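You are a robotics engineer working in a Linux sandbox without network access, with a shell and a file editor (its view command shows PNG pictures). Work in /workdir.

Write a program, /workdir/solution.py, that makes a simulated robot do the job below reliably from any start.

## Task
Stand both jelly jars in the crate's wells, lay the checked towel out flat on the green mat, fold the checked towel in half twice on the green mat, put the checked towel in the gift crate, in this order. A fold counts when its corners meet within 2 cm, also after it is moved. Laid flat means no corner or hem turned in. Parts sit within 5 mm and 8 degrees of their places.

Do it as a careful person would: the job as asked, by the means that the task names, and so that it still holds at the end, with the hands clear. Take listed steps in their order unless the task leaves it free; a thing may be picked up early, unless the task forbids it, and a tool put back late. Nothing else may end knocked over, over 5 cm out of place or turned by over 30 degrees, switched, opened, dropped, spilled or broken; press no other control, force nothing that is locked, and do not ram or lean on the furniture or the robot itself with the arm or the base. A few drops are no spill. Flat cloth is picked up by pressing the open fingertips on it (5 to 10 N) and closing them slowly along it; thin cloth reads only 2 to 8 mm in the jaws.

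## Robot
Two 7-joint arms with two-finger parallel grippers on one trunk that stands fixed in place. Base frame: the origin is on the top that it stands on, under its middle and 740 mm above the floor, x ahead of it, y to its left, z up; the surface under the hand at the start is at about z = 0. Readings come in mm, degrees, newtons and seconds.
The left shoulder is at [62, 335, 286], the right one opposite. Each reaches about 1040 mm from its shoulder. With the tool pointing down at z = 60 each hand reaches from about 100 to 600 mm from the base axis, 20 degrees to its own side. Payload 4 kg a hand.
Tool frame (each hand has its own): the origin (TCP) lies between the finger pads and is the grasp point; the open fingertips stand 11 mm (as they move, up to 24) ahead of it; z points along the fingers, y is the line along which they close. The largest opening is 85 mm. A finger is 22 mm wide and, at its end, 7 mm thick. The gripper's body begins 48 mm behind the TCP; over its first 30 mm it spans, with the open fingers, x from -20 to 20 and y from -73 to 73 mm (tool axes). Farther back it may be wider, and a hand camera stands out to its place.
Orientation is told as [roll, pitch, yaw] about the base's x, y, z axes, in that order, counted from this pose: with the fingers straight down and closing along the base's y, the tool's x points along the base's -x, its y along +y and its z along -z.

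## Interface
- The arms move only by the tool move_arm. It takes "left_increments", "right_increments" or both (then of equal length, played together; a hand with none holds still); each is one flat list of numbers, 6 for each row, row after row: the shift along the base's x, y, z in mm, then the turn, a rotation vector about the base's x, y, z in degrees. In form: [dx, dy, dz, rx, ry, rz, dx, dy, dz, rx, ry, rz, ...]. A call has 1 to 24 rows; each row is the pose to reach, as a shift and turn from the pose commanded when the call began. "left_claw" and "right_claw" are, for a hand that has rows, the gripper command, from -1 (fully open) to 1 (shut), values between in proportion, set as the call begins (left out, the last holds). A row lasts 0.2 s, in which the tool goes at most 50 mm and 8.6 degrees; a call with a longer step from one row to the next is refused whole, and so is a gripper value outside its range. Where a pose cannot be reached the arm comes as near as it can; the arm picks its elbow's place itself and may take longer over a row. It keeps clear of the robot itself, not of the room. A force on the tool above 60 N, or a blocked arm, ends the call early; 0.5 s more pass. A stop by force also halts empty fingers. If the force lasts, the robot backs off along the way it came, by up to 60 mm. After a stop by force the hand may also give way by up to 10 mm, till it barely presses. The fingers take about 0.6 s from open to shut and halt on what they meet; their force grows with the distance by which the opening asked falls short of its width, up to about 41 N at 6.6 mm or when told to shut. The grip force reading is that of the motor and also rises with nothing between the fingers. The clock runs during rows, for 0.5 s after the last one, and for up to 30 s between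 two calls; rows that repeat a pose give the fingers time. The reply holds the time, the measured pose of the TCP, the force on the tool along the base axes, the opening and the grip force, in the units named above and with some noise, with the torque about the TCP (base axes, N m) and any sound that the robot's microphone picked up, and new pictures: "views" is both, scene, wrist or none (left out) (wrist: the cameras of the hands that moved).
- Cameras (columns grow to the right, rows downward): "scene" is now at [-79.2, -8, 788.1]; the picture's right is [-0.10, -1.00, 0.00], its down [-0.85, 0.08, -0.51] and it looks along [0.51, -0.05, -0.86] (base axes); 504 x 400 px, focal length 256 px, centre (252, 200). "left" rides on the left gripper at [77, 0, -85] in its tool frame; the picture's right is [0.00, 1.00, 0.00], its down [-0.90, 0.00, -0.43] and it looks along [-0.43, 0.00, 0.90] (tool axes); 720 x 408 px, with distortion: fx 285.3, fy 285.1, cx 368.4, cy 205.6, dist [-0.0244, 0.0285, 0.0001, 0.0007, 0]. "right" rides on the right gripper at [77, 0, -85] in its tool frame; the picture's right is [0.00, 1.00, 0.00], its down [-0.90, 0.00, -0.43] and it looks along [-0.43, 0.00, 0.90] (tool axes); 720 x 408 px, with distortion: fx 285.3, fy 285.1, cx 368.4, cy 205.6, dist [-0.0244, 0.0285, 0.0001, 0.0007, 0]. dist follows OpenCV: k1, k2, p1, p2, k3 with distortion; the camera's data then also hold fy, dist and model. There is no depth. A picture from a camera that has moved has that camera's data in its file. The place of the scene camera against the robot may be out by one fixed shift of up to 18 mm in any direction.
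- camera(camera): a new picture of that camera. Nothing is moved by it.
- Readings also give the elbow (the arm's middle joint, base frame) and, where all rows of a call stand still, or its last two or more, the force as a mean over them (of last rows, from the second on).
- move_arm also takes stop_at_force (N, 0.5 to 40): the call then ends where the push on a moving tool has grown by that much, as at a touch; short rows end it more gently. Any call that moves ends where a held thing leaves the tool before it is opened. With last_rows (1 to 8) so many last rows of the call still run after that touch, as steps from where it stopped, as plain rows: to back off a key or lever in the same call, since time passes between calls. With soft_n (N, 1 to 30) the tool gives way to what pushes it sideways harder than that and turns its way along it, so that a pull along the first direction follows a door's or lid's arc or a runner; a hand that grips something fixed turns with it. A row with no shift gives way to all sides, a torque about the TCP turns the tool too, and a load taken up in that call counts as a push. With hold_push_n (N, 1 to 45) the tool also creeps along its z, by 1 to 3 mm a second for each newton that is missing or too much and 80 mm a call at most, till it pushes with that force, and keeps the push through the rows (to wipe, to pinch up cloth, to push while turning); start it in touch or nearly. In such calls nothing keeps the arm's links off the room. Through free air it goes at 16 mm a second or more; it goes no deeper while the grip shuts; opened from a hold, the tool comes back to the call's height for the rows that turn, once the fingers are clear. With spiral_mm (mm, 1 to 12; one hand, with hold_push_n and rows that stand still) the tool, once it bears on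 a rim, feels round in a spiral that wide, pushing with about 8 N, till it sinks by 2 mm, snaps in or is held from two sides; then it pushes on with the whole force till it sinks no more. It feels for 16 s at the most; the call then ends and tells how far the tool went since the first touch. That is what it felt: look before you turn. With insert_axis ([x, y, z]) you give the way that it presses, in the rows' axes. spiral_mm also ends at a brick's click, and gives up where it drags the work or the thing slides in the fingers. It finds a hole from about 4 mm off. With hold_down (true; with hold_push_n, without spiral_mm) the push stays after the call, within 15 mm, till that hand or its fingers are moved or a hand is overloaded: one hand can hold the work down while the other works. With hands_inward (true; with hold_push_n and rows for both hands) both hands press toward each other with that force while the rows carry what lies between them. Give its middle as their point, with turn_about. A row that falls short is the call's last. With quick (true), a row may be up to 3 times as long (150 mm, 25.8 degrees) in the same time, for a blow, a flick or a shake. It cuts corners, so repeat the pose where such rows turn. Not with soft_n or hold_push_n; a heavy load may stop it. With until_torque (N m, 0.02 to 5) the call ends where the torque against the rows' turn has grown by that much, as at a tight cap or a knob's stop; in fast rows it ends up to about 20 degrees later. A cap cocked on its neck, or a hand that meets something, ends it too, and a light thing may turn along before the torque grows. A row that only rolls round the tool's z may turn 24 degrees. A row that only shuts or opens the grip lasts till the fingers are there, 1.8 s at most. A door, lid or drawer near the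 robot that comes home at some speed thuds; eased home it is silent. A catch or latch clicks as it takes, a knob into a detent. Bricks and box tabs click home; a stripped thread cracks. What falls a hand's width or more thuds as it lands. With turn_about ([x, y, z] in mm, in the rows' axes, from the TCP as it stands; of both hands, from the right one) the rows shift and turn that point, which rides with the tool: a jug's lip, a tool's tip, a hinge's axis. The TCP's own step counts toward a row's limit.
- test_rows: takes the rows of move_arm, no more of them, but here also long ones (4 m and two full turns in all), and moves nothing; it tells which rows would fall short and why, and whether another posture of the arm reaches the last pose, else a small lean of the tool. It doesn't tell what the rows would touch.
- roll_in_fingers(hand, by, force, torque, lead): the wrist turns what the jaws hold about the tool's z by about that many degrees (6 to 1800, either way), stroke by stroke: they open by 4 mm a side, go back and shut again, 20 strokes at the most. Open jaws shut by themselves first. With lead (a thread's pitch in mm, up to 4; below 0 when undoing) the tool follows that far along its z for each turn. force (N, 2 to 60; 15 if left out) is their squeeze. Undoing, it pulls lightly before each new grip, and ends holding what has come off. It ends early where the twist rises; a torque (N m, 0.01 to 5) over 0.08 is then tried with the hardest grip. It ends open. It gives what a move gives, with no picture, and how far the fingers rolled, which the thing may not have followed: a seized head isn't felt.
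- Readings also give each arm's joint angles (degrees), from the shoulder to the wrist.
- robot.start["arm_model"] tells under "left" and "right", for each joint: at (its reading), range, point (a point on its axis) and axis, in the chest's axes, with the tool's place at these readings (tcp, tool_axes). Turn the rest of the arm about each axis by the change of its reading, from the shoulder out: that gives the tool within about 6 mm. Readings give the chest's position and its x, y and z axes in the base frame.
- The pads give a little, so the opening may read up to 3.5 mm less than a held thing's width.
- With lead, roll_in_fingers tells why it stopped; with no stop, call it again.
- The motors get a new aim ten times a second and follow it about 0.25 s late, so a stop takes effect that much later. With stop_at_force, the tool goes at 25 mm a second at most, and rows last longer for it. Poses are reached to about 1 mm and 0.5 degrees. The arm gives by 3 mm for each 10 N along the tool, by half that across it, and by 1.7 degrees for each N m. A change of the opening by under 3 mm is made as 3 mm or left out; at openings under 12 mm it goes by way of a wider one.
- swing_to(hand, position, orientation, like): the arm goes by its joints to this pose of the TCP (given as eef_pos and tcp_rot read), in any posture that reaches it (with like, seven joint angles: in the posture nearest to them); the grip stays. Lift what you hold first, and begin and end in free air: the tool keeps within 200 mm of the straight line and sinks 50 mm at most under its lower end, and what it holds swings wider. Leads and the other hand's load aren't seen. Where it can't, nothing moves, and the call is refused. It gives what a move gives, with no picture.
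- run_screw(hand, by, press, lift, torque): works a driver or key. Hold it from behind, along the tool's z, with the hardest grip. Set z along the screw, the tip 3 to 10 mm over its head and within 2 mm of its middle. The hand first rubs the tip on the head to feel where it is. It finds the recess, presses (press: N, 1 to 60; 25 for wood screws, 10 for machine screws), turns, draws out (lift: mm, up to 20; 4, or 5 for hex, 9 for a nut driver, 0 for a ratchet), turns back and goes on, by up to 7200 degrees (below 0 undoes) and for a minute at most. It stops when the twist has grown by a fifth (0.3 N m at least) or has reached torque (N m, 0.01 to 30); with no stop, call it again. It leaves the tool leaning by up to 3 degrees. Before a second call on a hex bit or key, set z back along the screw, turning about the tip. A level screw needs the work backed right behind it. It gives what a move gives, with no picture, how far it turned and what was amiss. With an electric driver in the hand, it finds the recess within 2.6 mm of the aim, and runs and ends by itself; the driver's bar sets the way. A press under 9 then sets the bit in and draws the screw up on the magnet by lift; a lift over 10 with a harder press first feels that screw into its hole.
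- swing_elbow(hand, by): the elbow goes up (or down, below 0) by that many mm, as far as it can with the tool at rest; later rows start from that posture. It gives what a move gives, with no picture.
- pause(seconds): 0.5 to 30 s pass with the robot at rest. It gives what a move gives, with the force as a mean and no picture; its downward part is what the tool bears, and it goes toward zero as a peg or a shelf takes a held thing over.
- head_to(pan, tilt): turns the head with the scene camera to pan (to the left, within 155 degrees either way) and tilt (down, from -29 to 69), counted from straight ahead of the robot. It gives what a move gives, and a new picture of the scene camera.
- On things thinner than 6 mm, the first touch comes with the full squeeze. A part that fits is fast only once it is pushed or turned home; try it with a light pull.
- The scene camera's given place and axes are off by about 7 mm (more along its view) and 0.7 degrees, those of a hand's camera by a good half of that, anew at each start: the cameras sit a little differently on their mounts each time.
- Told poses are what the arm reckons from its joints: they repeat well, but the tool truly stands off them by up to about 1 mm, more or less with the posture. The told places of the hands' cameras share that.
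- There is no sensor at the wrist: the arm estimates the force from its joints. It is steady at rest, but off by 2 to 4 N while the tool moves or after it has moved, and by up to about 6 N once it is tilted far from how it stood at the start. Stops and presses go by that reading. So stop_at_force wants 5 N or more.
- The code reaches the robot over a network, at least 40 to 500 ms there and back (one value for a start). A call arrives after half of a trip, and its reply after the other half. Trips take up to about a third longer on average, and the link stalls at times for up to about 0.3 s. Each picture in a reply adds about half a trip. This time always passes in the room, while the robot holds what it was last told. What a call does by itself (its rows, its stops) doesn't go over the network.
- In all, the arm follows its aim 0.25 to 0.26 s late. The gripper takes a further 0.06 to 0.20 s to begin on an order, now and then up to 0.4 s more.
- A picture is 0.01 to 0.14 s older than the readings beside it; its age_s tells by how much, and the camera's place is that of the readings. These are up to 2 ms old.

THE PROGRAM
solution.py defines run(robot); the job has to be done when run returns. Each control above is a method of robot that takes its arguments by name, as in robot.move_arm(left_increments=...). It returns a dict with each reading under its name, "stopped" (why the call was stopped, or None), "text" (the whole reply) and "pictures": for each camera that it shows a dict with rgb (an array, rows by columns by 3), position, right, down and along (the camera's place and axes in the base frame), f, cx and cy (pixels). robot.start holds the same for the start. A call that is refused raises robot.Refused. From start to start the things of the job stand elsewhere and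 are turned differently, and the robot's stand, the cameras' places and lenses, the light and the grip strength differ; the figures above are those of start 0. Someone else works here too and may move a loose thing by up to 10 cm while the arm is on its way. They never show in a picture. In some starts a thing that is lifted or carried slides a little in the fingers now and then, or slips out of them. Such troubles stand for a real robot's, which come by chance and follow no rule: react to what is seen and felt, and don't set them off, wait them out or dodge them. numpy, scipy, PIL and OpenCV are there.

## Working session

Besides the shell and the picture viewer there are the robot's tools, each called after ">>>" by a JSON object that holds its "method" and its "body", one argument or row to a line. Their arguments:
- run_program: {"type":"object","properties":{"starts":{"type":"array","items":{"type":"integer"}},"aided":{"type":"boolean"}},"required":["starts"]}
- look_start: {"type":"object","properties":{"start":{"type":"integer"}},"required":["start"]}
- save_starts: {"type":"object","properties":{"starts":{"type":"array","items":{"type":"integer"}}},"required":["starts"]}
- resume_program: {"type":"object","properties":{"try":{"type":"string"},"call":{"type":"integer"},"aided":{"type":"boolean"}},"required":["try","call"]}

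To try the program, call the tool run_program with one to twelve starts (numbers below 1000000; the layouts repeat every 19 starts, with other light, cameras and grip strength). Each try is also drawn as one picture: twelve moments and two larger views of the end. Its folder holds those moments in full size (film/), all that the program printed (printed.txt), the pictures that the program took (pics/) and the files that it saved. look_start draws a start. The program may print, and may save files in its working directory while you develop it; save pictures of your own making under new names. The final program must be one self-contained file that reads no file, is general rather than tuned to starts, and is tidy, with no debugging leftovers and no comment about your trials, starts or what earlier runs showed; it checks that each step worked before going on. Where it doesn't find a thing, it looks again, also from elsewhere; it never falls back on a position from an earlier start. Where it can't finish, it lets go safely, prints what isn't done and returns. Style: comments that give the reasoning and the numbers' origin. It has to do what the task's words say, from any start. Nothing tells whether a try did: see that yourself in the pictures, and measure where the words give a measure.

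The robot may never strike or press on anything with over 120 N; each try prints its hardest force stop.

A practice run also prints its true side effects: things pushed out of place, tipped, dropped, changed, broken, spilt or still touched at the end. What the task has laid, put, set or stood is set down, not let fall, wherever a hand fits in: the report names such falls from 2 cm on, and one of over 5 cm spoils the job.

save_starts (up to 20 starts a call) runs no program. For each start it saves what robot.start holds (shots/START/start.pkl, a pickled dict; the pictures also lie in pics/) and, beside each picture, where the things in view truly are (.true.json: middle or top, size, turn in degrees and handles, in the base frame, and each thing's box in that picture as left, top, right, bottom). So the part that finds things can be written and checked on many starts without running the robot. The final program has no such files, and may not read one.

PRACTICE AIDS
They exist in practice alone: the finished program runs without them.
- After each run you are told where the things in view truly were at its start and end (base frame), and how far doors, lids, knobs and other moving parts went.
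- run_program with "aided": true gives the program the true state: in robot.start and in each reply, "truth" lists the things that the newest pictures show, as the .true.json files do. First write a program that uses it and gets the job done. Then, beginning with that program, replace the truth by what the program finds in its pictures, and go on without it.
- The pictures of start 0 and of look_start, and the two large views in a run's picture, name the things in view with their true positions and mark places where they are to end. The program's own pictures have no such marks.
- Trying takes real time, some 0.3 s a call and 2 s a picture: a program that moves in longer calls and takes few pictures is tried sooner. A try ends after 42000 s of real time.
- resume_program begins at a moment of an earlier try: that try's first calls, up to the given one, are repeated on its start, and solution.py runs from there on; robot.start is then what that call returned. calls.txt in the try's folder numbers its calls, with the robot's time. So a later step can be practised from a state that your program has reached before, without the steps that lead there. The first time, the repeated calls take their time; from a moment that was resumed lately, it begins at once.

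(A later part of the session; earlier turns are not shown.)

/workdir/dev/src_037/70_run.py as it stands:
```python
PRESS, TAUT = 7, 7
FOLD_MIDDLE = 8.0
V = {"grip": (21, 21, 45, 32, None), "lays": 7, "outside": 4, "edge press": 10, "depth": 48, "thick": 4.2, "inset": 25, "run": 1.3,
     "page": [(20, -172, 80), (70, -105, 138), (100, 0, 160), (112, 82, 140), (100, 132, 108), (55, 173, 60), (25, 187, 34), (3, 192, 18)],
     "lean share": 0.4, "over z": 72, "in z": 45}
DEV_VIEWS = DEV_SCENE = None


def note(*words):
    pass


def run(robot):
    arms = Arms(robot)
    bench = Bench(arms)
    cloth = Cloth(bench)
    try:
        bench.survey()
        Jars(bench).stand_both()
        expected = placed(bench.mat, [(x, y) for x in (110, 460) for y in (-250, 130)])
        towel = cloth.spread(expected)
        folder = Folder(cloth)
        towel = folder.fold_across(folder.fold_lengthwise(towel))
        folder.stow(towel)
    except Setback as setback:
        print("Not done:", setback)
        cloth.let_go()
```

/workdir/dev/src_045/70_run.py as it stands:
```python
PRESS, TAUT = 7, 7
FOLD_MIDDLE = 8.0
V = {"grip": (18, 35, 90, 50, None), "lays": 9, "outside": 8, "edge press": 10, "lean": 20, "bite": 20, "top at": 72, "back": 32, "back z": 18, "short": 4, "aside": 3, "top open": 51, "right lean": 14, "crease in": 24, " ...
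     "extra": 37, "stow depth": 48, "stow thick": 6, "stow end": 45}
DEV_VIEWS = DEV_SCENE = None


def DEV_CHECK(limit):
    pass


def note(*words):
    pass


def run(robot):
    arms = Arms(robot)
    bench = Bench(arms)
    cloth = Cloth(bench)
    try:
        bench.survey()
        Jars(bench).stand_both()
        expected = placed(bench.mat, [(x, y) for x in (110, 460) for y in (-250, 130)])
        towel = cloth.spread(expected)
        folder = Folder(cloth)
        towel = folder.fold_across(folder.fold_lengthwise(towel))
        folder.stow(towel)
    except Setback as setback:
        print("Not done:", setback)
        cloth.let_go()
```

```bash
cd /workdir; ls; ls runs | tail -20; wc -l src/*; cat src/00_head.py src/30_arms.py
```

```text
__pycache__
dev
pics
runs
shots
solution.py
src
start0
view
037_start18
037_start2
037_start3
037_start4
037_start5
037_start7
037_start9
038_start7
039_start7
040_start7
041_start7
042_start7
043_start7
044_start7
045_start7
046_start7
047_start7
048_start7
049_start7
050_start7
   51 src/00_head.py
  248 src/10_view.py
    2 src/15_kinds.py
  225 src/20_towel.py
  197 src/30_arms.py
  125 src/40_bench.py
  132 src/50_jars.py
  342 src/60_cloth.py
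  224 src/65_fold.py
   32 src/70_run.py
 1578 total
"""Stand two jars in the crate's wells, spread the towel on the mat, fold it twice
and lay it in the crate. Lengths are in mm, angles in degrees, all in the base frame."""

import itertools

import cv2
import numpy as np
from scipy import ndimage
from scipy.optimize import least_squares
from scipy.spatial.transform import Rotation


class Box:
    """A kind of rectangular thing: its size, and the mix in which it stands out
    from the grey table by at least twice `contrast`."""

    def __init__(self, size, height, mix, contrast):
        self.size, self.height, self.mix, self.contrast = np.array(size), height, mix, contrast


WORK_AREA = ((0, -750), (800, 600))
FINGER_SHADOWS = [np.array([
    (232, 242), (278, 242), (278, 305), (232, 400), (505, 400), (452, 305), (452, 242), (498, 242),
    (545, 305), (600, 322), (720, 385), (720, 408), (0, 408), (0, 385), (130, 322), (185, 305)])]
LABEL_RADIUS, LID_RADIUS = 21.0, 25.5

PERIOD = 36.0

HEM_PHASE = 13.7
TOWEL_LONG, TOWEL_SHORT = 436.0, 297.0

HANDS = ("left", "right")
SIDE = {"left": 1, "right": -1}
FINGERS_DOWN = np.diag([-1.0, 1, -1])
FINGER = 23.0
WRIST = 310.0
CAMERA = np.array([77.0, 0, -85])
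CAMERA_TILT = 25.5
NEAREST, FARTHEST = 272.0, 700.0
OPEN = 85.0
TRAVEL = 140.0

JAR_RADIUS, JAR_HEIGHT, JAR_GRASP = 28.0, 82.0, 41.0
CRATE_FLOOR = 5.0
WELLS = np.array([(136.5, -67), (136.5, 67)])
BAY_MIDDLE, BAY_SIZE = np.array([-34.0, 0]), np.array([267.0, 196])


class Setback(Exception):
    """A step did not come off; the message says what was seen or felt."""

# ---------------------------------------------------------------- moving the arms

def hand_pose(xy, z, yaw, lean=(0, 0)):
    """A pose is the place of the shut fingertips, the hand's yaw, and how far the
    wrist leans from upright towards x and y. The fingers close across the yaw's heading."""
    return np.array([xy[0], xy[1], z, yaw, lean[0], lean[1]], float)


def shifted(pose, by=(0, 0), z=None):
    return hand_pose(pose[:2] + by, pose[2] if z is None else z, pose[3], pose[4:])


def tool_frame(pose):
    lean = Rotation.from_rotvec([-pose[5], pose[4], 0], degrees=True)
    axes = (lean * Rotation.from_euler("z", pose[3], degrees=True)).as_matrix() @ FINGERS_DOWN
    return pose[:3] - FINGER * axes[:, 2], axes


def camera_pose(xy, z, yaw, pitch):
    """The pose that puts a hand's camera at a place; at CAMERA_TILT it looks straight down."""
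    pose = hand_pose((0, 0), 0, yaw, pitch * heading(yaw))
    tcp, axes = tool_frame(pose)
    pose[:3] = np.r_[xy, z] - tcp - axes @ CAMERA
    return pose


def wrist_offset(hand, pose):
    """The way from the shoulder to the wrist, whose length the elbow limits."""
    lean = np.radians(np.hypot(*pose[4:]))
    up = np.r_[np.sin(lean) * unit(pose[4:]), np.cos(lean)]
    return pose[:3] + (FINGER + WRIST) * up - (62, 335 * SIDE[hand], 286)


def in_reach(hand, pose, margin=6):
    span = np.linalg.norm(wrist_offset(hand, pose))
    return NEAREST + margin < span < FARTHEST - margin


def leaned_into_reach(hand, pose):
    pose = pose.copy()
    while not in_reach(hand, pose, 0) and np.hypot(*pose[4:]) < 55:
        offset = wrist_offset(hand, pose)
        step = unit(offset[:2]) * (0.5 if np.linalg.norm(offset) < 2 * NEAREST else -0.5)
        pose[4:] += step
        if step @ offset[:2] < 0 and np.linalg.norm(offset[:2]) < 50:
            break
    return pose


def level_pose(hand, xy, z, yaw):
    """The most upright pose in reach that keeps both fingertips level, or None.
    Leaning far towards the camera's side would lower the camera onto the table."""
    for lean in sorted(range(-24 - int(z / 2.5), 46), key=abs):
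        pose = hand_pose(xy, z, yaw, lean * heading(yaw))
        if in_reach(hand, pose):
            return pose
    return None


def gap_between(poses):
    """The room between the two hands, each taken as the balls of HAND_HULL."""
    left, right = (tcp + HAND_HULL[:, :3] @ axes.T for tcp, axes in map(tool_frame, poses.values()))
    return (dist(left[:, None], right) - HAND_HULL[:, 3:] - HAND_HULL[:, 3]).min()


def subdivided(ways, step, turn):
    """Waypoints (hands by points by 6) with points put in between, in step for all hands."""
    points = [ways[:, 0]]
    for a, b in zip(np.moveaxis(ways[:, :-1], 1, 0), np.moveaxis(ways[:, 1:], 1, 0)):
        angle = np.abs(b[:, 3] - a[:, 3]) + dist(a[:, 4:], b[:, 4:])
        count = int(max(dist(a[:, :3], b[:, :3]).max() / step, angle.max() / turn)) + 1
        points += list(np.linspace(a, b, count + 1)[1:])
    return np.stack(points, 1)


def increments(frames, origin):
    """Rows for the robot. Turns are counted on past half a circle, so that the
    way from row to row is the short one."""
    rows, last = [], np.zeros(3)
    for tcp, axes in frames:
        turn = Rotation.from_matrix(axes @ origin[1].T).as_rotvec(degrees=True)
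        last = min(turn, turn - 360 * unit(turn), key=lambda option: dist(option, last))
        rows += [*(tcp - origin[0]), *last]
    return [float(value) for value in rows]


HAND_HULL = np.array([(0, 0, z, 48) for z in range(-90, -340, -40)]
                     + [(0, y, -55, 25) for y in (-42, 0, 42)] + [(75, 0, -95, 30)], float)
ELBOW_OUT = {"left": [-10, 25, -45, 90, 18, 75, 55], "right": [-45, 25, -50, 90, 22, 75, 55]}


class Arms:
    """Moves the hands along paths: a dict that gives a list of poses for each hand."""

    def __init__(self, robot):
        self.robot, self.reading = robot, robot.start

    def frame(self, hand):
        turn = Rotation.from_euler("xyz", self.reading[hand + "_tcp_rot"], degrees=True)
        return np.array(self.reading[hand + "_eef_pos"], float), turn.as_matrix() @ FINGERS_DOWN

    def pose(self, hand):
        tcp, axes = self.frame(hand)
        tip, up = tcp + FINGER * axes[:, 2], -axes[:, 2]
        lean = unit(up[:2]) * np.degrees(np.arccos(min(up[2], 1)))
        upright = Rotation.from_rotvec([lean[1], -lean[0], 0], degrees=True).apply(-axes[:, 0])
        return hand_pose(tip, tip[2], wrapped(bearing(upright), 130 * SIDE[hand]), lean)

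    def width(self, hand):
        return self.reading[hand + "_grip_width"]

    def rows(self, paths, step, turn):
        """The poses of each hand row by row, leaned where the arm needs it."""
        count = max(map(len, paths.values())) + 1
        ways = [[self.pose(hand), *path] for hand, path in paths.items()]
        ways = subdivided(np.array([way + way[-1:] * (count - len(way)) for way in ways]), step, turn)
        for hand, way in zip(paths, ways):
            way[1:] = np.reshape([leaned_into_reach(hand, pose) for pose in way[1:]], (-1, 6))
        return dict(zip(paths, subdivided(ways, step, turn)[:, 1:]))

    def can_follow(self, paths):
        step = 120
        while max(map(len, (rows := self.rows(paths, step, step / 2)).values())) > 24:
            step *= 1.3
        try:
            reply = self.robot.test_rows(**{
                hand + "_increments": increments(map(tool_frame, way), self.frame(hand))
                for hand, way in rows.items()})
        except self.robot.Refused:
            return False
        return "fall short" not in reply["text"]

    def move(self, paths, openings=None, step=45, rest=0, views=None, **options):
        """Follow the paths, at most `step` mm a row, then stand for `rest` rows. The
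        openings are set at the outset. Returns False where a guarded move is stopped."""
        rows = self.rows({hand: path or [self.pose(hand)] for hand, path in paths.items()}, step, 8.2)
        frames = {hand: [tool_frame(pose) for pose in [*way, *way[-1:].repeat(rest, 0)]]
                  for hand, way in rows.items()}
        origins = {hand: self.frame(hand) for hand in paths}
        for hand, opening in (openings or {}).items():
            options[hand + "_claw"] = 1 - 2 * opening / OPEN
        count = max(map(len, frames.values()))
        for first in range(0, count, 24):
            for hand, way in frames.items():
                options[hand + "_increments"] = increments(way[first:first + 24], origins[hand])
                origins[hand] = way[first:first + 24][-1]
            if views and first + 24 >= count:
                options["views"] = views
            self.reading = self.robot.move_arm(**options)
            if self.reading["stopped"] and not ("hold_push_n" in options and "left the tool" in self.reading["stopped"]):
                if "stop_at_force" in options:
                    return False
                raise Setback(self.reading["stopped"])
        if "hold_push_n" not in options:
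            for hand, way in rows.items():
                # The first move after a press ends a few mm off in height.
                if (np.abs(self.pose(hand) - way[-1]) > (8, 8, 15, 6, 6, 6)).any():
                    raise Setback(f"the {hand} hand fell short")
        return True

    def press(self, hands, force, **options):
        """Creep down until each hand bears on what is below it. The push outlasts the call."""
        for _ in range(3):
            self.move(dict.fromkeys(hands, []), rest=5, hold_push_n=force, **options)
            if all(self.reading[hand + "_contact_force"][2] > force - 2 for hand in hands):
                return

    def try_move(self, *args, **options):
        """For the way out of a setback, where a further stop is no reason to stay."""
        try:
            return self.move(*args, **options)
        except (Setback, self.robot.Refused):
            return False

    def swing(self, hand, pose):
        """Go to a pose with the elbow up and outward. Rows let it drift, in the end
        into the other arm's way or round behind the shoulder."""
        tcp, axes = tool_frame(pose)
        turn = Rotation.from_matrix(axes @ FINGERS_DOWN).as_euler("xyz", degrees=True)
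        drift = np.subtract(self.reading[hand + "_joint angles"], ELBOW_OUT[hand])[:3]
        if dist(tcp, self.frame(hand)[0]) > 10 or np.abs(drift).max() > 30:
            try:
                self.reading = self.robot.swing_to(hand=hand, position=tcp.tolist(),
                                                   orientation=turn.tolist(), like=ELBOW_OUT[hand])
            except self.robot.Refused:
                self.try_move(self.over({hand: pose}))

    def over(self, poses):
        """Paths that rise clear of jars and cloth, cross over and come down to the poses."""
        paths = {}
        for hand, pose in poses.items():
            start, end = (shifted(p, z=max(p[2], TRAVEL)) for p in (self.pose(hand), pose))
            # The turn is over before the hands come close to each other.
            paths[hand] = [start, np.r_[0.3 * start[:3] + 0.7 * end[:3], end[3:]], end, pose]
        return paths
```

```bash
cd /workdir; cat src/65_fold.py src/70_run.py
```

```text
# ---------------------------------------------------------------- folding and stowing

def carried(poses, middle, turn, z):
    """The hands' poses, moved to a new middle and turned as one rigid pair."""
    start, pivot = middle_of(poses), np.r_[0, 0, turn]
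    return {hand: hand_pose(middle + placed(pivot, pose[:2] - start), z, pose[3] + turn, placed(pivot, pose[4:]))
            for hand, pose in poses.items()}


def middle_of(poses):
    return np.mean([pose[:2] for pose in poses.values()], 0)


def joined(*stations):
    """Paths through stations, each of which gives a pose or a path for each hand."""
    return {hand: [pose for station in stations for pose in np.reshape(station[hand], (-1, 6))]
            for hand in stations[0]}


def level_pair(points, z, yaws):
    poses = {hand: level_pose(hand, points[hand], z, yaws[hand]) for hand in HANDS}
    if any(pose is None for pose in poses.values()):
        raise Setback("the towel is out of reach")
    return poses


def laying_down(ends, way, drop, sweep):
    """Stations that lay cloth, hanging by `drop`, down along `way`. As it lands the hands go
    on almost level by `sweep`, which turns the ends of all layers back and leaves no tuck."""
    legs = ((drop + sweep, drop + 8), (drop + 0.55 * sweep, drop - 22), (drop - 15, drop - 47), (22, 20), (0, 0))
    return [{hand: shifted(pose, -back * way, pose[2] + up) for hand, pose in ends.items()} for back, up in legs]


class EdgeGrip:
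    """The fingers astride an edge of the folded towel. A pinch from above takes the top
    layer alone; a finger that comes along the mat from outside pushes up all layers."""

    def __init__(self, held, inward, opening, thickness):
        self.held, self.inward, self.opening, self.thickness = held, inward, opening, thickness

    def pose(self, closed, z=0):
        """The pose with the fingers closed by this share. The inner finger stays where it is,
        on the cloth, and the hand tilts to keep the outer one lower by the cloth's thickness."""
        width = self.opening * (1 - closed)
        tilt = min(np.degrees(self.thickness / (width + 7)), 7.5)
        return hand_pose(self.held[:2] - width / 2 * self.inward, z, self.held[3], self.held[4:] - tilt * self.inward)


class Folder:
    def __init__(self, cloth):
        self.cloth, self.bench, self.arms = cloth, cloth.bench, cloth.arms

    def check_reach(self, poses, *stations):
        if not self.arms.can_follow(joined(self.arms.over(poses), *stations)):
            raise Setback("the arms cannot follow the fold")

    def follow(self, stations, step):
        self.arms.move(joined(*stations), step=step, views=DEV_VIEWS)
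        if not self.cloth.holds(stations[0]):
            raise Setback("the towel slipped from the fingers")

    def release(self, ways):
        """Open, with room on the side to which the held cloth falls back, and rise."""
        arms = self.arms
        arms.move({hand: [shifted(arms.pose(hand), 8 * way)] for hand, way in ways.items()},
                  dict.fromkeys(ways, 36), rest=1)
        arms.move({hand: [shifted(arms.pose(hand), z=TRAVEL)] for hand in ways}, step=25, views=DEV_VIEWS)

    def look(self, middle, size, z):
        corners = middle + (np.array(size) / 2 + 28) * [(-1, -1), (-1, 1), (1, -1), (1, 1)]
        towel = self.bench.look_at_towel(placed(self.bench.mat, corners), z)
        note("towel", towel)
        self.cloth.misfit(towel, size)
        return towel

    def straddle(self, grips):
        arms = self.arms
        arms.move(arms.over({hand: grip.pose(0, 70) for hand, grip in grips.items()}),
                  {hand: grip.opening for hand, grip in grips.items()})
        arms.move({hand: [touching(grip.pose(0), 6)] for hand, grip in grips.items()}, step=35)
        arms.press(grips, V["edge press"], views=DEV_VIEWS)
        for closed in (0.22, 0.45, 0.7, 1):
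            arms.move({hand: [grip.pose(closed, arms.pose(hand)[2])] for hand, grip in grips.items()},
                      {hand: grip.opening * (1 - closed) for hand, grip in grips.items()},
                      rest=1 + 2 * (closed == 1), hold_push_n=V["edge press"], views=DEV_VIEWS if closed == 1 else None)
        self.follow([{hand: shifted(arms.pose(hand), z=28) for hand in grips}], 15)

    def fold_lengthwise(self, towel):
        arms, mat = self.arms, self.bench.mat
        near_right, far_right, far_left, near_left = towel.quad()
        points = {"left": towel.halfway(far_left, near_left, V["inset"]), "right": towel.halfway(near_right, far_right, V["inset"])}
        points = {hand: point + V["aside1"] * heading(mat[2]) for hand, point in points.items()}
        across = bearing(points["left"] - points["right"])
        poses = level_pair(points, 0, {"left": across, "right": across - 360})
        half = dist(*points.values()) / 2
        drop, back = TOWEL_SHORT / 2 - 25, -heading(mat[2])
        ends = level_pair({hand: placed(mat, STRIP + (19 - TOWEL_SHORT / 4, SIDE[hand] * half)) for hand in HANDS}, 14,
                          {"left": mat[2] + 90, "right": mat[2] - 270})
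        start, *down = laying_down(ends, back, drop, V["sweep1"])
        up = [{hand: shifted(pose, z=start[hand][2]) for hand, pose in poses.items()}, start]
        self.check_reach(poses, *up, *down)
        arms.move(arms.over({hand: shifted(pose, z=60) for hand, pose in poses.items()}), dict.fromkeys(HANDS, 51))
        arms.move({hand: [touching(pose, 6)] for hand, pose in poses.items()}, step=35)
        arms.press(HANDS, PRESS + 1)
        arms.move(dict.fromkeys(HANDS, []), dict.fromkeys(HANDS, 0), rest=4, hold_push_n=PRESS + 1)
        self.follow([{hand: shifted(arms.pose(hand), z=28) for hand in HANDS}], 15)
        self.follow(up, 30)
        self.follow(down, 24)
        self.release(dict.fromkeys(HANDS, back))
        return self.look_at_strip()

    def look_at_strip(self):
        return self.look(STRIP, (TOWEL_SHORT / 2, TOWEL_LONG), 6.0)

    def look_at_square(self):
        return self.look(SQUARE, (TOWEL_SHORT / 2, TOWEL_LONG / 2), 10.0)

    def pinch(self, poses):
        arms = self.arms
        arms.move({hand: [touching(pose, 6)] for hand, pose in poses.items()}, step=35)
        arms.press(poses, PRESS + 1, views=DEV_VIEWS)
        arms.move(dict.fromkeys(poses, []), dict.fromkeys(poses, 0), rest=4, hold_push_n=PRESS + 1, views=DEV_VIEWS)

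    def hem_below(self, hem, out):
        """How far beyond `hem` the right hand's camera sees the cloth end, between the fingers."""
        points = hem + np.arange(-18, 19, 3.0)[:, None] * left_of(out)
        shift, good = find_steps(self.bench.view("right"), (1, 0, 0), points, np.tile(out, (len(points), 1)),
                                 MAT.height + 2, 22, 0.4)
        note("hem", shift, good.sum())
        if good.mean() < 0.5:
            raise Setback("the lower hem is not in sight")
        return np.percentile(shift[good], 25)

    def take_bottom_hem(self, hem, out):
        arms = self.arms
        top = hand_pose(hem - V["top at"] * out, 0, bearing(out), -V["lean"] * out)
        bottom = hand_pose(hem - (V["bite"] - 11) * out, 0, bearing(out) - 180)
        arms.move(arms.over({"left": shifted(top, z=60), "right": shifted(bottom, 20 * out, 60)}),
                  {"left": V["top open"], "right": V["bottom open"]})
        self.pinch({"left": top})
        top = arms.pose("left")
        self.follow([{"left": shifted(top, z=V["back z"])}, {"left": shifted(top, -V["back"] * out, V["back z"])}], 10)
        arms.move({"right": [shifted(bottom, z=30)]}, rest=1, views="wrist")
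        beyond = self.hem_below(hem, out)
        self.pinch({"right": shifted(bottom, beyond * out)})
        self.follow([{"right": hand_pose(arms.pose("right")[:2], 13, bottom[3], V["right lean"] * out)}], 10)
        self.follow([{"left": shifted(top, -V["short"] * out, 14)}], 10)
        if not V["repinch"]:
            return
        arms.move({"left": []}, {"left": 30}, rest=2, views=DEV_VIEWS)
        arms.move({"left": [shifted(top, -25 * out, 55)]}, {"left": 51})

    def across_poses(self, crease, hem):
        out = unit(hem - crease)
        return {"left": hand_pose(crease + V["crease in"] * out if V["repinch"] else hem - V["top at"] * out, 0, bearing(out), -V["crease lean"] * out),
                "right": hand_pose(hem - (V["bite"] - 11) * out, 0, bearing(out) - 180, V["right lean"] * out)}

    def across_stations(self, poses):
        mat = self.bench.mat
        out, way = heading(mat[2]), left_of(heading(mat[2]))
        span = dist(poses["left"][:2], poses["right"][:2]) + V["taut"]
        hem = placed(mat, SQUARE + (TOWEL_SHORT / 4 - 3, TOWEL_LONG / 4 - 19))
        ends = {"left": hand_pose(hem - span * out, 16 - V["lower"], mat[2], V["way lean"] * way - V["carry lean"] * out),
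                "right": hand_pose(hem, 16, mat[2] - 180, V["way lean"] * way + V["right lean"] * out)}
        start, *down = laying_down(ends, way, TOWEL_LONG / 2 - 18, V["sweep2"])
        return [{hand: np.r_[pose[:2], start[hand][2:]] for hand, pose in poses.items()}, start], down

    def fold_across(self, strip):
        arms, mat = self.arms, self.bench.mat
        near_right, far_right, far_left, near_left = strip.quad()
        crease, hem = strip.halfway(near_left, near_right, 0), strip.halfway(far_right, far_left, 0)
        out, way = unit(hem - crease), left_of(heading(mat[2]))
        crease, hem = crease - V["aside"] * left_of(out), hem - V["aside"] * left_of(out)
        poses = self.across_poses(crease, hem)
        up, down = self.across_stations(poses)
        self.check_reach(poses, *up, *down)
        self.take_bottom_hem(hem, out)
        if V["repinch"]:
            arms.move({"left": [shifted(poses["left"], z=45)]}, views=DEV_VIEWS)
            self.pinch({"left": poses["left"]})
        poses = {hand: arms.pose(hand) for hand in HANDS}
        self.follow([{hand: shifted(pose, z=28) for hand, pose in poses.items()}], 10)
        up, down = self.across_stations(poses)
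        self.follow(up, 25)
        if DEV_VIEWS: arms.move(dict.fromkeys(HANDS, []), rest=4, views=DEV_VIEWS)
        DEV_CHECK(90)
        self.follow(down[:2], 24)
        self.follow(down[2:], 24)
        self.release(dict.fromkeys(HANDS, way))
        DEV_CHECK(35)
        arms.move({hand: [shifted(arms.pose(hand), (0, 120 * SIDE[hand]), TRAVEL + 40)] for hand in HANDS})
        return self.look_at_square()

    def stow_stations(self, held, inward):
        crate = self.bench.crate
        poses, drop = {"right": held}, TOWEL_LONG / 2 - 30
        end = carried(poses, placed(crate, (V["stow end"], 0)), wrapped(crate[2] + 180 - bearing(inward)), 22)["right"]
        z = drop + CRATE.height + 25
        up = [carried(poses, held[:2] + 0.15 * drop * inward, 0, 0.6 * drop), carried(poses, held[:2] + 0.7 * drop * inward, 0, z)]
        legs = ((V["stow run"], z), (V["stow run"], drop + 22), (150, drop - 15), (70, 95), (20, 42), (0, 22))
        stations = [{"right": shifted(end, -back * heading(crate[2]), height)} for back, height in legs]
        return up, stations[:2], stations[2:]

    def stow(self, square):
        arms, bench = self.arms, self.bench
        _, _, far, near = square.quad()
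        along = unit(near - far)
        inward = left_of(along)
        held = level_pose("right", square.inside_edge((far + near) / 2, inward, V["stow depth"]), 0, bearing(-along) + V["stow yaw"])
        grip = EdgeGrip(held, inward, V["stow depth"] + V["outside"], V["stow thick"])
        up, over, down = self.stow_stations(held, inward)
        arms.move(arms.over({"left": hand_pose((430, 520), 300, 90)}))
        self.check_reach({"right": grip.pose(0)}, *up, *over, *down)
        self.straddle({"right": grip})
        self.follow(up, 25)
        self.follow(over, 25)
        self.follow(down[:2], 24)
        self.follow(down[2:], 24)
        self.release({"right": heading(bench.crate[2])})
        bench.look({"right": camera_pose(bench.crate[:2] + (0, -60), 340, -90, 15)})


STRIP, SQUARE = np.array([95.0, 15]), np.array([100.0, 125])

PRESS, TAUT = 7, 7
FOLD_MIDDLE = 8.0
V = {"grip": (18, 35, 90, 50, None), "lays": 9, "outside": 8, "edge press": 10, "inset": 25, "aside1": 3, "sweep1": 50,
     "lean": 20, "bite": 16, "top at": 72, "back": 32, "back z": 18, "short": 4, "repinch": False, "lower": 5, "aside": 3, "top open": 40, "bottom open": 56,
     "right lean": 14, "crease in": 24, "taut": 0, "crease lean": 20, "carry lean": 20, "sweep2": 85, "way lean": 20, "stow yaw": -180,
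     "stow depth": 48, "stow thick": 6, "stow end": 45, "stow run": 245}
DEV_VIEWS = DEV_SCENE = None


def DEV_CHECK(limit):
    pass


def note(*words):
    pass


def run(robot):
    arms = Arms(robot)
    bench = Bench(arms)
    cloth = Cloth(bench)
    try:
        bench.survey()
        Jars(bench).stand_both()
        expected = placed(bench.mat, [(x, y) for x in (110, 460) for y in (-250, 130)])
        towel = cloth.spread(expected)
        folder = Folder(cloth)
        towel = folder.fold_across(folder.fold_lengthwise(towel))
        folder.stow(towel)
    except Setback as setback:
        print("Not done:", setback)
        cloth.let_go()
```

```bash
cd /workdir; cat src/60_cloth.py
```

```text
# ---------------------------------------------------------------- handling the towel

class Grip:
    """A pinch: the fingers come down `opening` apart round `centre`, in line with
    `inward`. The outer finger does the travelling, so that the rest of the towel
    stays as it lies, and the pinch ends where the inner finger came down."""

    def __init__(self, centre, inward, opening, slide=None):
        self.centre, self.inward, self.opening = centre, unit(inward), opening
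        self.slide = opening / 2 if slide is None else slide
        self.point = centre + self.inward * self.slide

    def yaws(self, hand, turn=0):
        """The yaws that close along this grip and leave the wrist room to turn."""
        yaws = wrapped(bearing(self.inward) + np.array([-90, 90]), 130 * SIDE[hand])
        return [yaw for yaw in yaws
                if all(-12 <= angle * SIDE[hand] <= 285 for angle in (yaw, yaw + turn))]


def corner_grip(corner, along, across, kind):
    a, c, angle, opening, slide = kind
    along, across = unit(along), unit(across)
    x, y = heading(angle)
    return Grip(corner + a * along + c * across, x * along + y * across, opening, slide)


def tip_grip(tip, other):
    if tip.quality < 0.3:
        return Grip(tip.point + 34 * tip.inward, tip.inward, 48, 0)
    along, across = sorted(tip.hems, key=lambda hem: -hem @ (other.point - tip.point))
    return corner_grip(tip.point + max(tip.gap - 5, 0) * tip.inward, along, across, V["grip"])


def touching(pose, by=0.0):
    """The pose with the fingers' lower edge `by` mm over the mat."""
    return shifted(pose, z=MAT.height + by + 11 * np.sin(np.radians(np.hypot(*pose[4:]))))


def near_hem(mat):
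    """Where the near hem is to lie along the mat: far enough out for the right hand
    to work beside its own arm's foot, near enough for the far hem to be on the mat."""
    return max(-125.0, 122 - mat[0])


class Lay:
    """The plan for lifting the towel by two tips and laying it out.

    It is laid further out than its place on the mat, where both hands can get
    at any part of it, and from where it can be slid home."""

    def __init__(self, bench, towel, tips):
        self.mat = bench.mat
        left, right = tips["left"], tips["right"]
        self.grips = {"left": tip_grip(left, right), "right": tip_grip(right, left)}
        chord = self.grips["right"].point - self.grips["left"].point
        self.span = np.linalg.norm(chord)
        self.turn = wrapped(self.mat[2] - 90 - bearing(chord))
        self.inset = np.mean([abs((self.grips[h].point - tips[h].point) @ left_of(unit(chord)))
                              for h in HANDS])
        length = dist(left.point, right.point)
        corners = [p.quality > 0.3 and p.hem_towards(q) is not None for p, q in ((left, right), (right, left))]
        self.drop = TOWEL_SHORT if length > TOWEL_SHORT + 35 else TOWEL_LONG
        side = TOWEL_LONG + TOWEL_SHORT - self.drop
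        whole = all(corners) and length > TOWEL_SHORT - 35
        self.widest = min(self.span + side - length + 20 if whole else TOWEL_LONG, TOWEL_LONG)
        self.leftmost = 200 if corners[0] else 165
        # Laid with the body trailing on the side where it lay, the held hem ends
        # the same way up as it was pinched, and unfolds when the fingers open.
        middle = (left.point + right.point) / 2
        ahead = (towel.plan.xy[towel.mask].mean(0) - middle) @ left_of(chord) > 0
        hemmed = any(corners) or towel.hem_between(left.point, right.point) > 0.4 * length
        self.way = -1 if ahead and hemmed else 1
        self.finishing = whole and self.drop == TOWEL_SHORT and self.way > 0

    def options(self):
        """Pairs of pinch poses, the least awkward first."""
        options = []
        for yaws in itertools.product(*(self.grips[hand].yaws(hand, self.turn) for hand in HANDS)):
            poses = {hand: level_pose(hand, self.grips[hand].centre, 0, yaw)
                     for hand, yaw in zip(HANDS, yaws)}
            self.yaws = {hand: yaw + self.turn for hand, yaw in zip(HANDS, yaws)}
            ends = self.ends(self.span + 20)
            every = [*poses.values(), *ends.values()]
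            if any(pose is None for pose in every):
                continue
            if min(map(gap_between, (poses, self.pinched(poses), self.held(0, 0, self.span)))) > 10:
                cost = sum(np.hypot(*pose[4:]) + 0.1 * abs(abs(pose[3]) - 120) for pose in every)
                options.append((cost + 0.5 * abs(self.turn), poses))
        return options

    def pinched(self, poses):
        return {hand: shifted(pose, self.grips[hand].point - pose[:2]) for hand, pose in poses.items()}

    def held(self, x, z, span, middle=None):
        """The hands' poses with the towel held across the mat, x from its middle."""
        if middle is None:
            middle = FOLD_MIDDLE if self.drop == TOWEL_SHORT else max(self.leftmost - span / 2, FOLD_MIDDLE)
        return {hand: hand_pose(placed(self.mat, (x, middle + SIDE[hand] * span / 2)), z, self.yaws[hand])
                for hand in HANDS}

    def near(self):
        """Where along the mat the near edge is to come to lie."""
        return (300 if self.drop == TOWEL_SHORT else 255) - self.mat[0]

    def stations(self):
        """Where along the mat the hands set out and where they end. They go further
        than the towel is long, so that its lower end is dragged straight."""
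        if self.way < 0:
            return min(self.near() + self.drop + 100, 690 - self.mat[0]), self.near() + self.inset
        return 175 - self.mat[0], self.near() + self.drop - self.inset

    def hanging(self):
        return self.drop - self.inset + 35

    def lifting(self, poses):
        """Up, then over to the start, turning as one rigid pair."""
        goal = self.held(self.stations()[0], self.hanging(), self.span, FOLD_MIDDLE)
        start, end = (np.mean([pair[hand][:2] for hand in HANDS], 0) for pair in (poses, goal))
        paths = {}
        for hand, pose in poses.items():
            paths[hand] = [shifted(pose, z=60)]
            for part in (0.25, 0.5, 0.75, 1):
                pivot = np.r_[start + part * (end - start), part * self.turn]
                paths[hand].append(hand_pose(
                    placed(pivot, pose[:2] - start), 60 + np.sin(part * np.pi / 2) * (goal[hand][2] - 60),
                    pose[3] + part * self.turn, pose[4:] * (1 - part)))
        return paths

    def ends(self, span):
        return {hand: level_pose(hand, pose[:2], 0, pose[3])
                for hand, pose in self.held(self.stations()[1], 0, span).items()}

    def laying(self, span):
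        """A shallow first leg sweeps the bottom hem back as it lands, then 45 degrees
        down lay the cloth without slack."""
        start, end = self.stations()
        paths = {}
        for hand, last in self.ends(span).items():
            if last is None:
                last = leaned_into_reach(hand, self.held(end, 0, span)[hand])
            legs = ((start, self.hanging()), (start + 0.3 * (end - start), self.hanging() - 75),
                    (end - self.way * 25, 32))
            paths[hand] = [self.held(x, z, span)[hand] for x, z in legs]
            paths[hand][-1][4:] = last[4:]
            paths[hand] += [shifted(touching(last, 20), self.way * 6 * heading(self.mat[2])),
                            touching(last, 5)]
        return paths


class Cloth:
    """Spreads, folds and stows the towel."""

    def __init__(self, bench):
        self.bench, self.arms = bench, bench.arms
        self.tried = []

    def holds(self, hands):
        return all(self.arms.width(hand) > 1 for hand in hands)

    def pinch(self, grips, poses):
        """Press the open fingertips on the cloth, close them, and lift a little."""
        arms = self.arms
        arms.move(arms.over({hand: shifted(pose, z=70) for hand, pose in poses.items()}),
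                  {hand: grip.opening for hand, grip in grips.items()})
        missing = list(grips)
        for deeper in (0, 7):
            arms.move({hand: [shifted(touching(poses[hand], 5), deeper * grips[hand].inward)]
                       for hand in missing}, {hand: grips[hand].opening for hand in missing}, step=35)
            arms.move({hand: [arms.pose(hand)] * 4 + [shifted(arms.pose(hand), grips[hand].slide * grips[hand].inward)]
                       for hand in missing}, step=10, hold_push_n=PRESS)
            arms.move(dict.fromkeys(missing, []), dict.fromkeys(missing, 0), rest=3, hold_push_n=PRESS)
            for _ in missing:
                # The call ends early if the cloth slips from one of the hands.
                if arms.try_move({hand: [shifted(arms.pose(hand), z=28)] for hand in missing}, step=15):
                    break
            missing = [hand for hand in grips if not self.holds([hand])]
            if not missing:
                return
        raise Setback("the fingers shut on nothing")

    def smooth_out(self, grips, turn):
        """Undo a pinch the way it was made: press down and open along the cloth."""
        arms = self.arms
        arms.move(dict.fromkeys(grips, []), rest=3, hold_push_n=PRESS - 2)
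        arms.move({hand: [shifted(arms.pose(hand), placed(np.array([0, 0, turn]), -grip.slide * grip.inward))]
                   for hand, grip in grips.items()},
                  {hand: grip.opening + 6 for hand, grip in grips.items()}, step=10, rest=2,
                  hold_push_n=PRESS - 2)
        arms.move({hand: [shifted(arms.pose(hand), z=60)] for hand in grips}, step=30, views=DEV_VIEWS)

    def choose_lay(self, towel):
        """The most promising lay that the arms can follow, and the poses for its pinches."""
        options = []
        pairs = [(score, a, b) for score, a, b in ranked_pairs(towel) if not any(
            dist(np.sort([a.point, b.point], 0), failed).max() < 25 for failed in self.tried)]
        for score, a, b in pairs[:16]:
            for pair in ((a, b), (b, a)):
                lay = Lay(self.bench, towel, dict(zip(HANDS, pair)))
                options += [(0.6 * cost - score - 300 * lay.finishing, lay, poses, pair) for cost, poses in lay.options()
                            if all(map(self.bench.clear_of_crate, poses.values()))]
        for cost, lay, poses, (a, b) in sorted(options, key=lambda option: option[0])[:30]:
            lay.yaws = {hand: pose[3] + lay.turn for hand, pose in poses.items()}
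            ok = self.arms.can_follow(joined(self.arms.over(poses), lay.lifting(lay.pinched(poses)), lay.laying(lay.span + 20)))
            note("option", round(-cost), a.point.round(), round(a.quality, 1), b.point.round(), round(b.quality, 1), "turn", round(lay.turn), "way", str(lay.way) + "F" * int(lay.finishing),
                 "drop", lay.drop, "yaws", [round(p[3]) for p in poses.values()], ok)
            if ok:
                self.tried.append(np.sort([a.point, b.point], 0))
                return lay, poses
        return None, None

    def lay_out(self, towel):
        """Lift the towel by the best two tips, pull it taut and lay it out. Returns
        points round the place where it should now lie."""
        arms = self.arms
        lay, poses = self.choose_lay(towel)
        if lay is None:
            return self.drag_to_mat(towel)
        self.pinch(lay.grips, poses)
        now = {hand: arms.pose(hand) for hand in HANDS}
        lay.span = dist(now["left"][:2], now["right"][:2])
        arms.move(lay.lifting(now))
        apart = unit(arms.pose("left")[:2] - arms.pose("right")[:2]) * max(lay.widest - lay.span, 4) / 2
        arms.move({hand: [shifted(arms.pose(hand), SIDE[hand] * apart)] for hand in HANDS},
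                  step=5, stop_at_force=TAUT, views=DEV_SCENE)
        if not self.holds(HANDS):
            raise Setback("the towel slipped from the fingers")
        span = max(dist(arms.pose("left")[:2], arms.pose("right")[:2]) - 5, lay.span)
        note("span", lay.span, span, lay.widest)
        if span > TOWEL_SHORT + 20:
            lay.drop = min(lay.drop, TOWEL_SHORT)
        arms.move(lay.laying(span), step=35)
        self.smooth_out(lay.grips, lay.turn)
        self.tried.clear()
        sides = (-250, 260) if span > 300 else (-100 - span / 2, 260)
        return placed(lay.mat, [(lay.near() + x, y) for x in (-35, lay.drop + 20) for y in sides])

    def drag_to_mat(self, towel):
        """Where two hands cannot get at the towel, one draws it out over the mat."""
        arms, bench = self.arms, self.bench
        middle = towel.line.mean(0)
        for tip in sorted(towel.tips(), key=lambda tip: -dist(tip.point, middle) - 300 * tip.quality):
            grip = Grip(tip.point + 34 * tip.inward, tip.inward, 48, 0)
            if any(dist(tip.point, failed).max() < 25 for failed in self.tried):
                continue
            for hand in HANDS[::-1]:
                for yaw in grip.yaws(hand):
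                    pose = level_pose(hand, grip.centre, 0, yaw)
                    if pose is None or not bench.clear_of_crate(pose):
                        continue
                    if arms.can_follow(joined(arms.over({hand: pose}), self.trailing(hand, pose))):
                        self.tried.append(np.array([tip.point] * 2))
                        self.pinch({hand: grip}, {hand: pose})
                        return self.trail(hand)
        self.tried.clear()
        raise Setback("no part of the towel is in reach")

    def trailing(self, hand, pose):
        """The way of one hand that lays the towel down in a line along the middle of the mat."""
        y = self.bench.mat[1] + 60
        return {hand: [shifted(pose, z=max(pose[2], 300)), hand_pose((260, y), 420, pose[3]),
                       hand_pose((640, y), 30, pose[3])]}

    def trail(self, hand):
        arms = self.arms
        other, = set(HANDS) - {hand}
        arms.move(arms.over({other: self.bench.parked(other)}))
        arms.move(self.trailing(hand, arms.pose(hand)), step=35)
        arms.move({hand: []}, {hand: 45}, rest=2)
        return [(x, self.bench.mat[1] + y) for x in (200, 680) for y in (-120, 240)]

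    def can_slide(self, towel):
        """Whether the towel is all but flat, with a good long hem facing the robot and room to go."""
        right, _, _, left = local_to(self.bench.mat, towel.quad())
        good = [tip for tip in towel.tips() if tip.quality > 0.7]
        return (towel.area > 0.86 * TOWEL_LONG * TOWEL_SHORT and abs(dist(left, right) - TOWEL_LONG) < 20
                and abs(bearing(left - right) - 90) < 15 and abs(left[1] + right[1]) / 2 < 70
                and near_hem(self.bench.mat) + 60 < min(left[0], right[0]) and max(left[0], right[0]) < 130
                and all(any(dist(tip.point, corner) < 15 for tip in good) for corner in towel.quad()[[0, 3]]))

    def slide_home(self, towel):
        """A pinch leaves the hem that it held tucked under. Fingertips pressed on the opposite hem
        slide the towel to its place, which rolls the tuck out, and they leave no mark themselves."""
        arms, mat = self.arms, self.bench.mat
        right, _, _, left = towel.quad()
        start = np.r_[(left + right) / 2, bearing(left - right) - 90]
        goal = np.r_[placed(mat, (near_hem(mat), FOLD_MIDDLE)), mat[2]]
        spots = {hand: (30, SIDE[hand] * (dist(left, right) / 2 - 38)) for hand in HANDS}
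        ends = level_pair({hand: placed(goal, spots[hand]) for hand in HANDS}, 0,
                          {hand: 40 * SIDE[hand] for hand in HANDS})
        poses = {hand: hand_pose(placed(start, spots[hand]), 0, end[3], end[4:]) for hand, end in ends.items()}
        arms.move(arms.over({hand: shifted(pose, z=70) for hand, pose in poses.items()}), dict.fromkeys(HANDS, 20))
        arms.move({hand: [touching(pose, 5)] for hand, pose in poses.items()}, step=35)
        arms.move({hand: [arms.pose(hand)] * 4 + [shifted(end, z=arms.pose(hand)[2])] for hand, end in ends.items()},
                  step=10, hold_push_n=PRESS, views=DEV_VIEWS)
        arms.move({hand: [shifted(arms.pose(hand), z=60)] for hand in HANDS}, step=30)
        return placed(goal, [(x, y) for x in (-30, TOWEL_SHORT + 25) for y in (-250, 250)])

    def misfit(self, towel, size):
        """How far the outline is from a rectangle of this size that lies along the
        mat's sides: the worst error of a side, and the most that a corner lacks."""
        corners = towel.quad()
        sides = dist(corners, np.roll(corners, -1, 0))
        lacking = [dist(towel.line, corner).min() for corner in corners]
        note("quad", corners.round().tolist(), "sides", sides, "lacking", np.array(lacking),
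             "area", round(towel.area / size[0] / size[1], 3))
        return np.abs(sides - np.tile(size, 2)).max(), max(lacking)

    def lies_flat(self, towel):
        sides, corner = self.misfit(towel, (TOWEL_SHORT, TOWEL_LONG))
        on_mat = (np.abs(local_to(self.bench.mat, towel.quad())) < MAT.size / 2 - 3).all()
        return sides < 12 and corner < 10 and on_mat and towel.area > 0.955 * TOWEL_LONG * TOWEL_SHORT

    def spread(self, expected):
        for _ in range(V["lays"]):
            towel = self.bench.look_at_towel(expected)
            note("towel", towel)
            if self.lies_flat(towel):
                return towel
            try:
                expected = self.slide_home(towel) if self.can_slide(towel) else self.lay_out(towel)
            except Setback as setback:
                print("Trying the towel again:", setback)
                expected = self.let_go() or towel.line
        raise Setback("the towel does not lie flat")

    def let_go(self):
        """Lay down whatever cloth is held, away from the table's edges, open, and rise."""
        arms, expected = self.arms, None
        poses = {hand: arms.pose(hand) for hand in HANDS if 1 < arms.width(hand) < 15}
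        try:
            if len(poses) == 1 and min(pose[2] for pose in poses.values()) > 60:
                expected = self.trail(*poses)
            elif poses and min(pose[2] for pose in poses.values()) > 60:
                arms.move(joined(carried(poses, np.array([520, self.bench.mat[1] + FOLD_MIDDLE]), 0, 30)), step=35)
        except (Setback, arms.robot.Refused) as setback:
            print("Letting go here:", setback)
        if poses:
            arms.try_move(dict.fromkeys(poses, []), dict.fromkeys(poses, 45), rest=2)
        arms.try_move({hand: [shifted(arms.pose(hand), z=max(arms.pose(hand)[2], TRAVEL))] for hand in HANDS})
        self.bench.park()
        return expected
```

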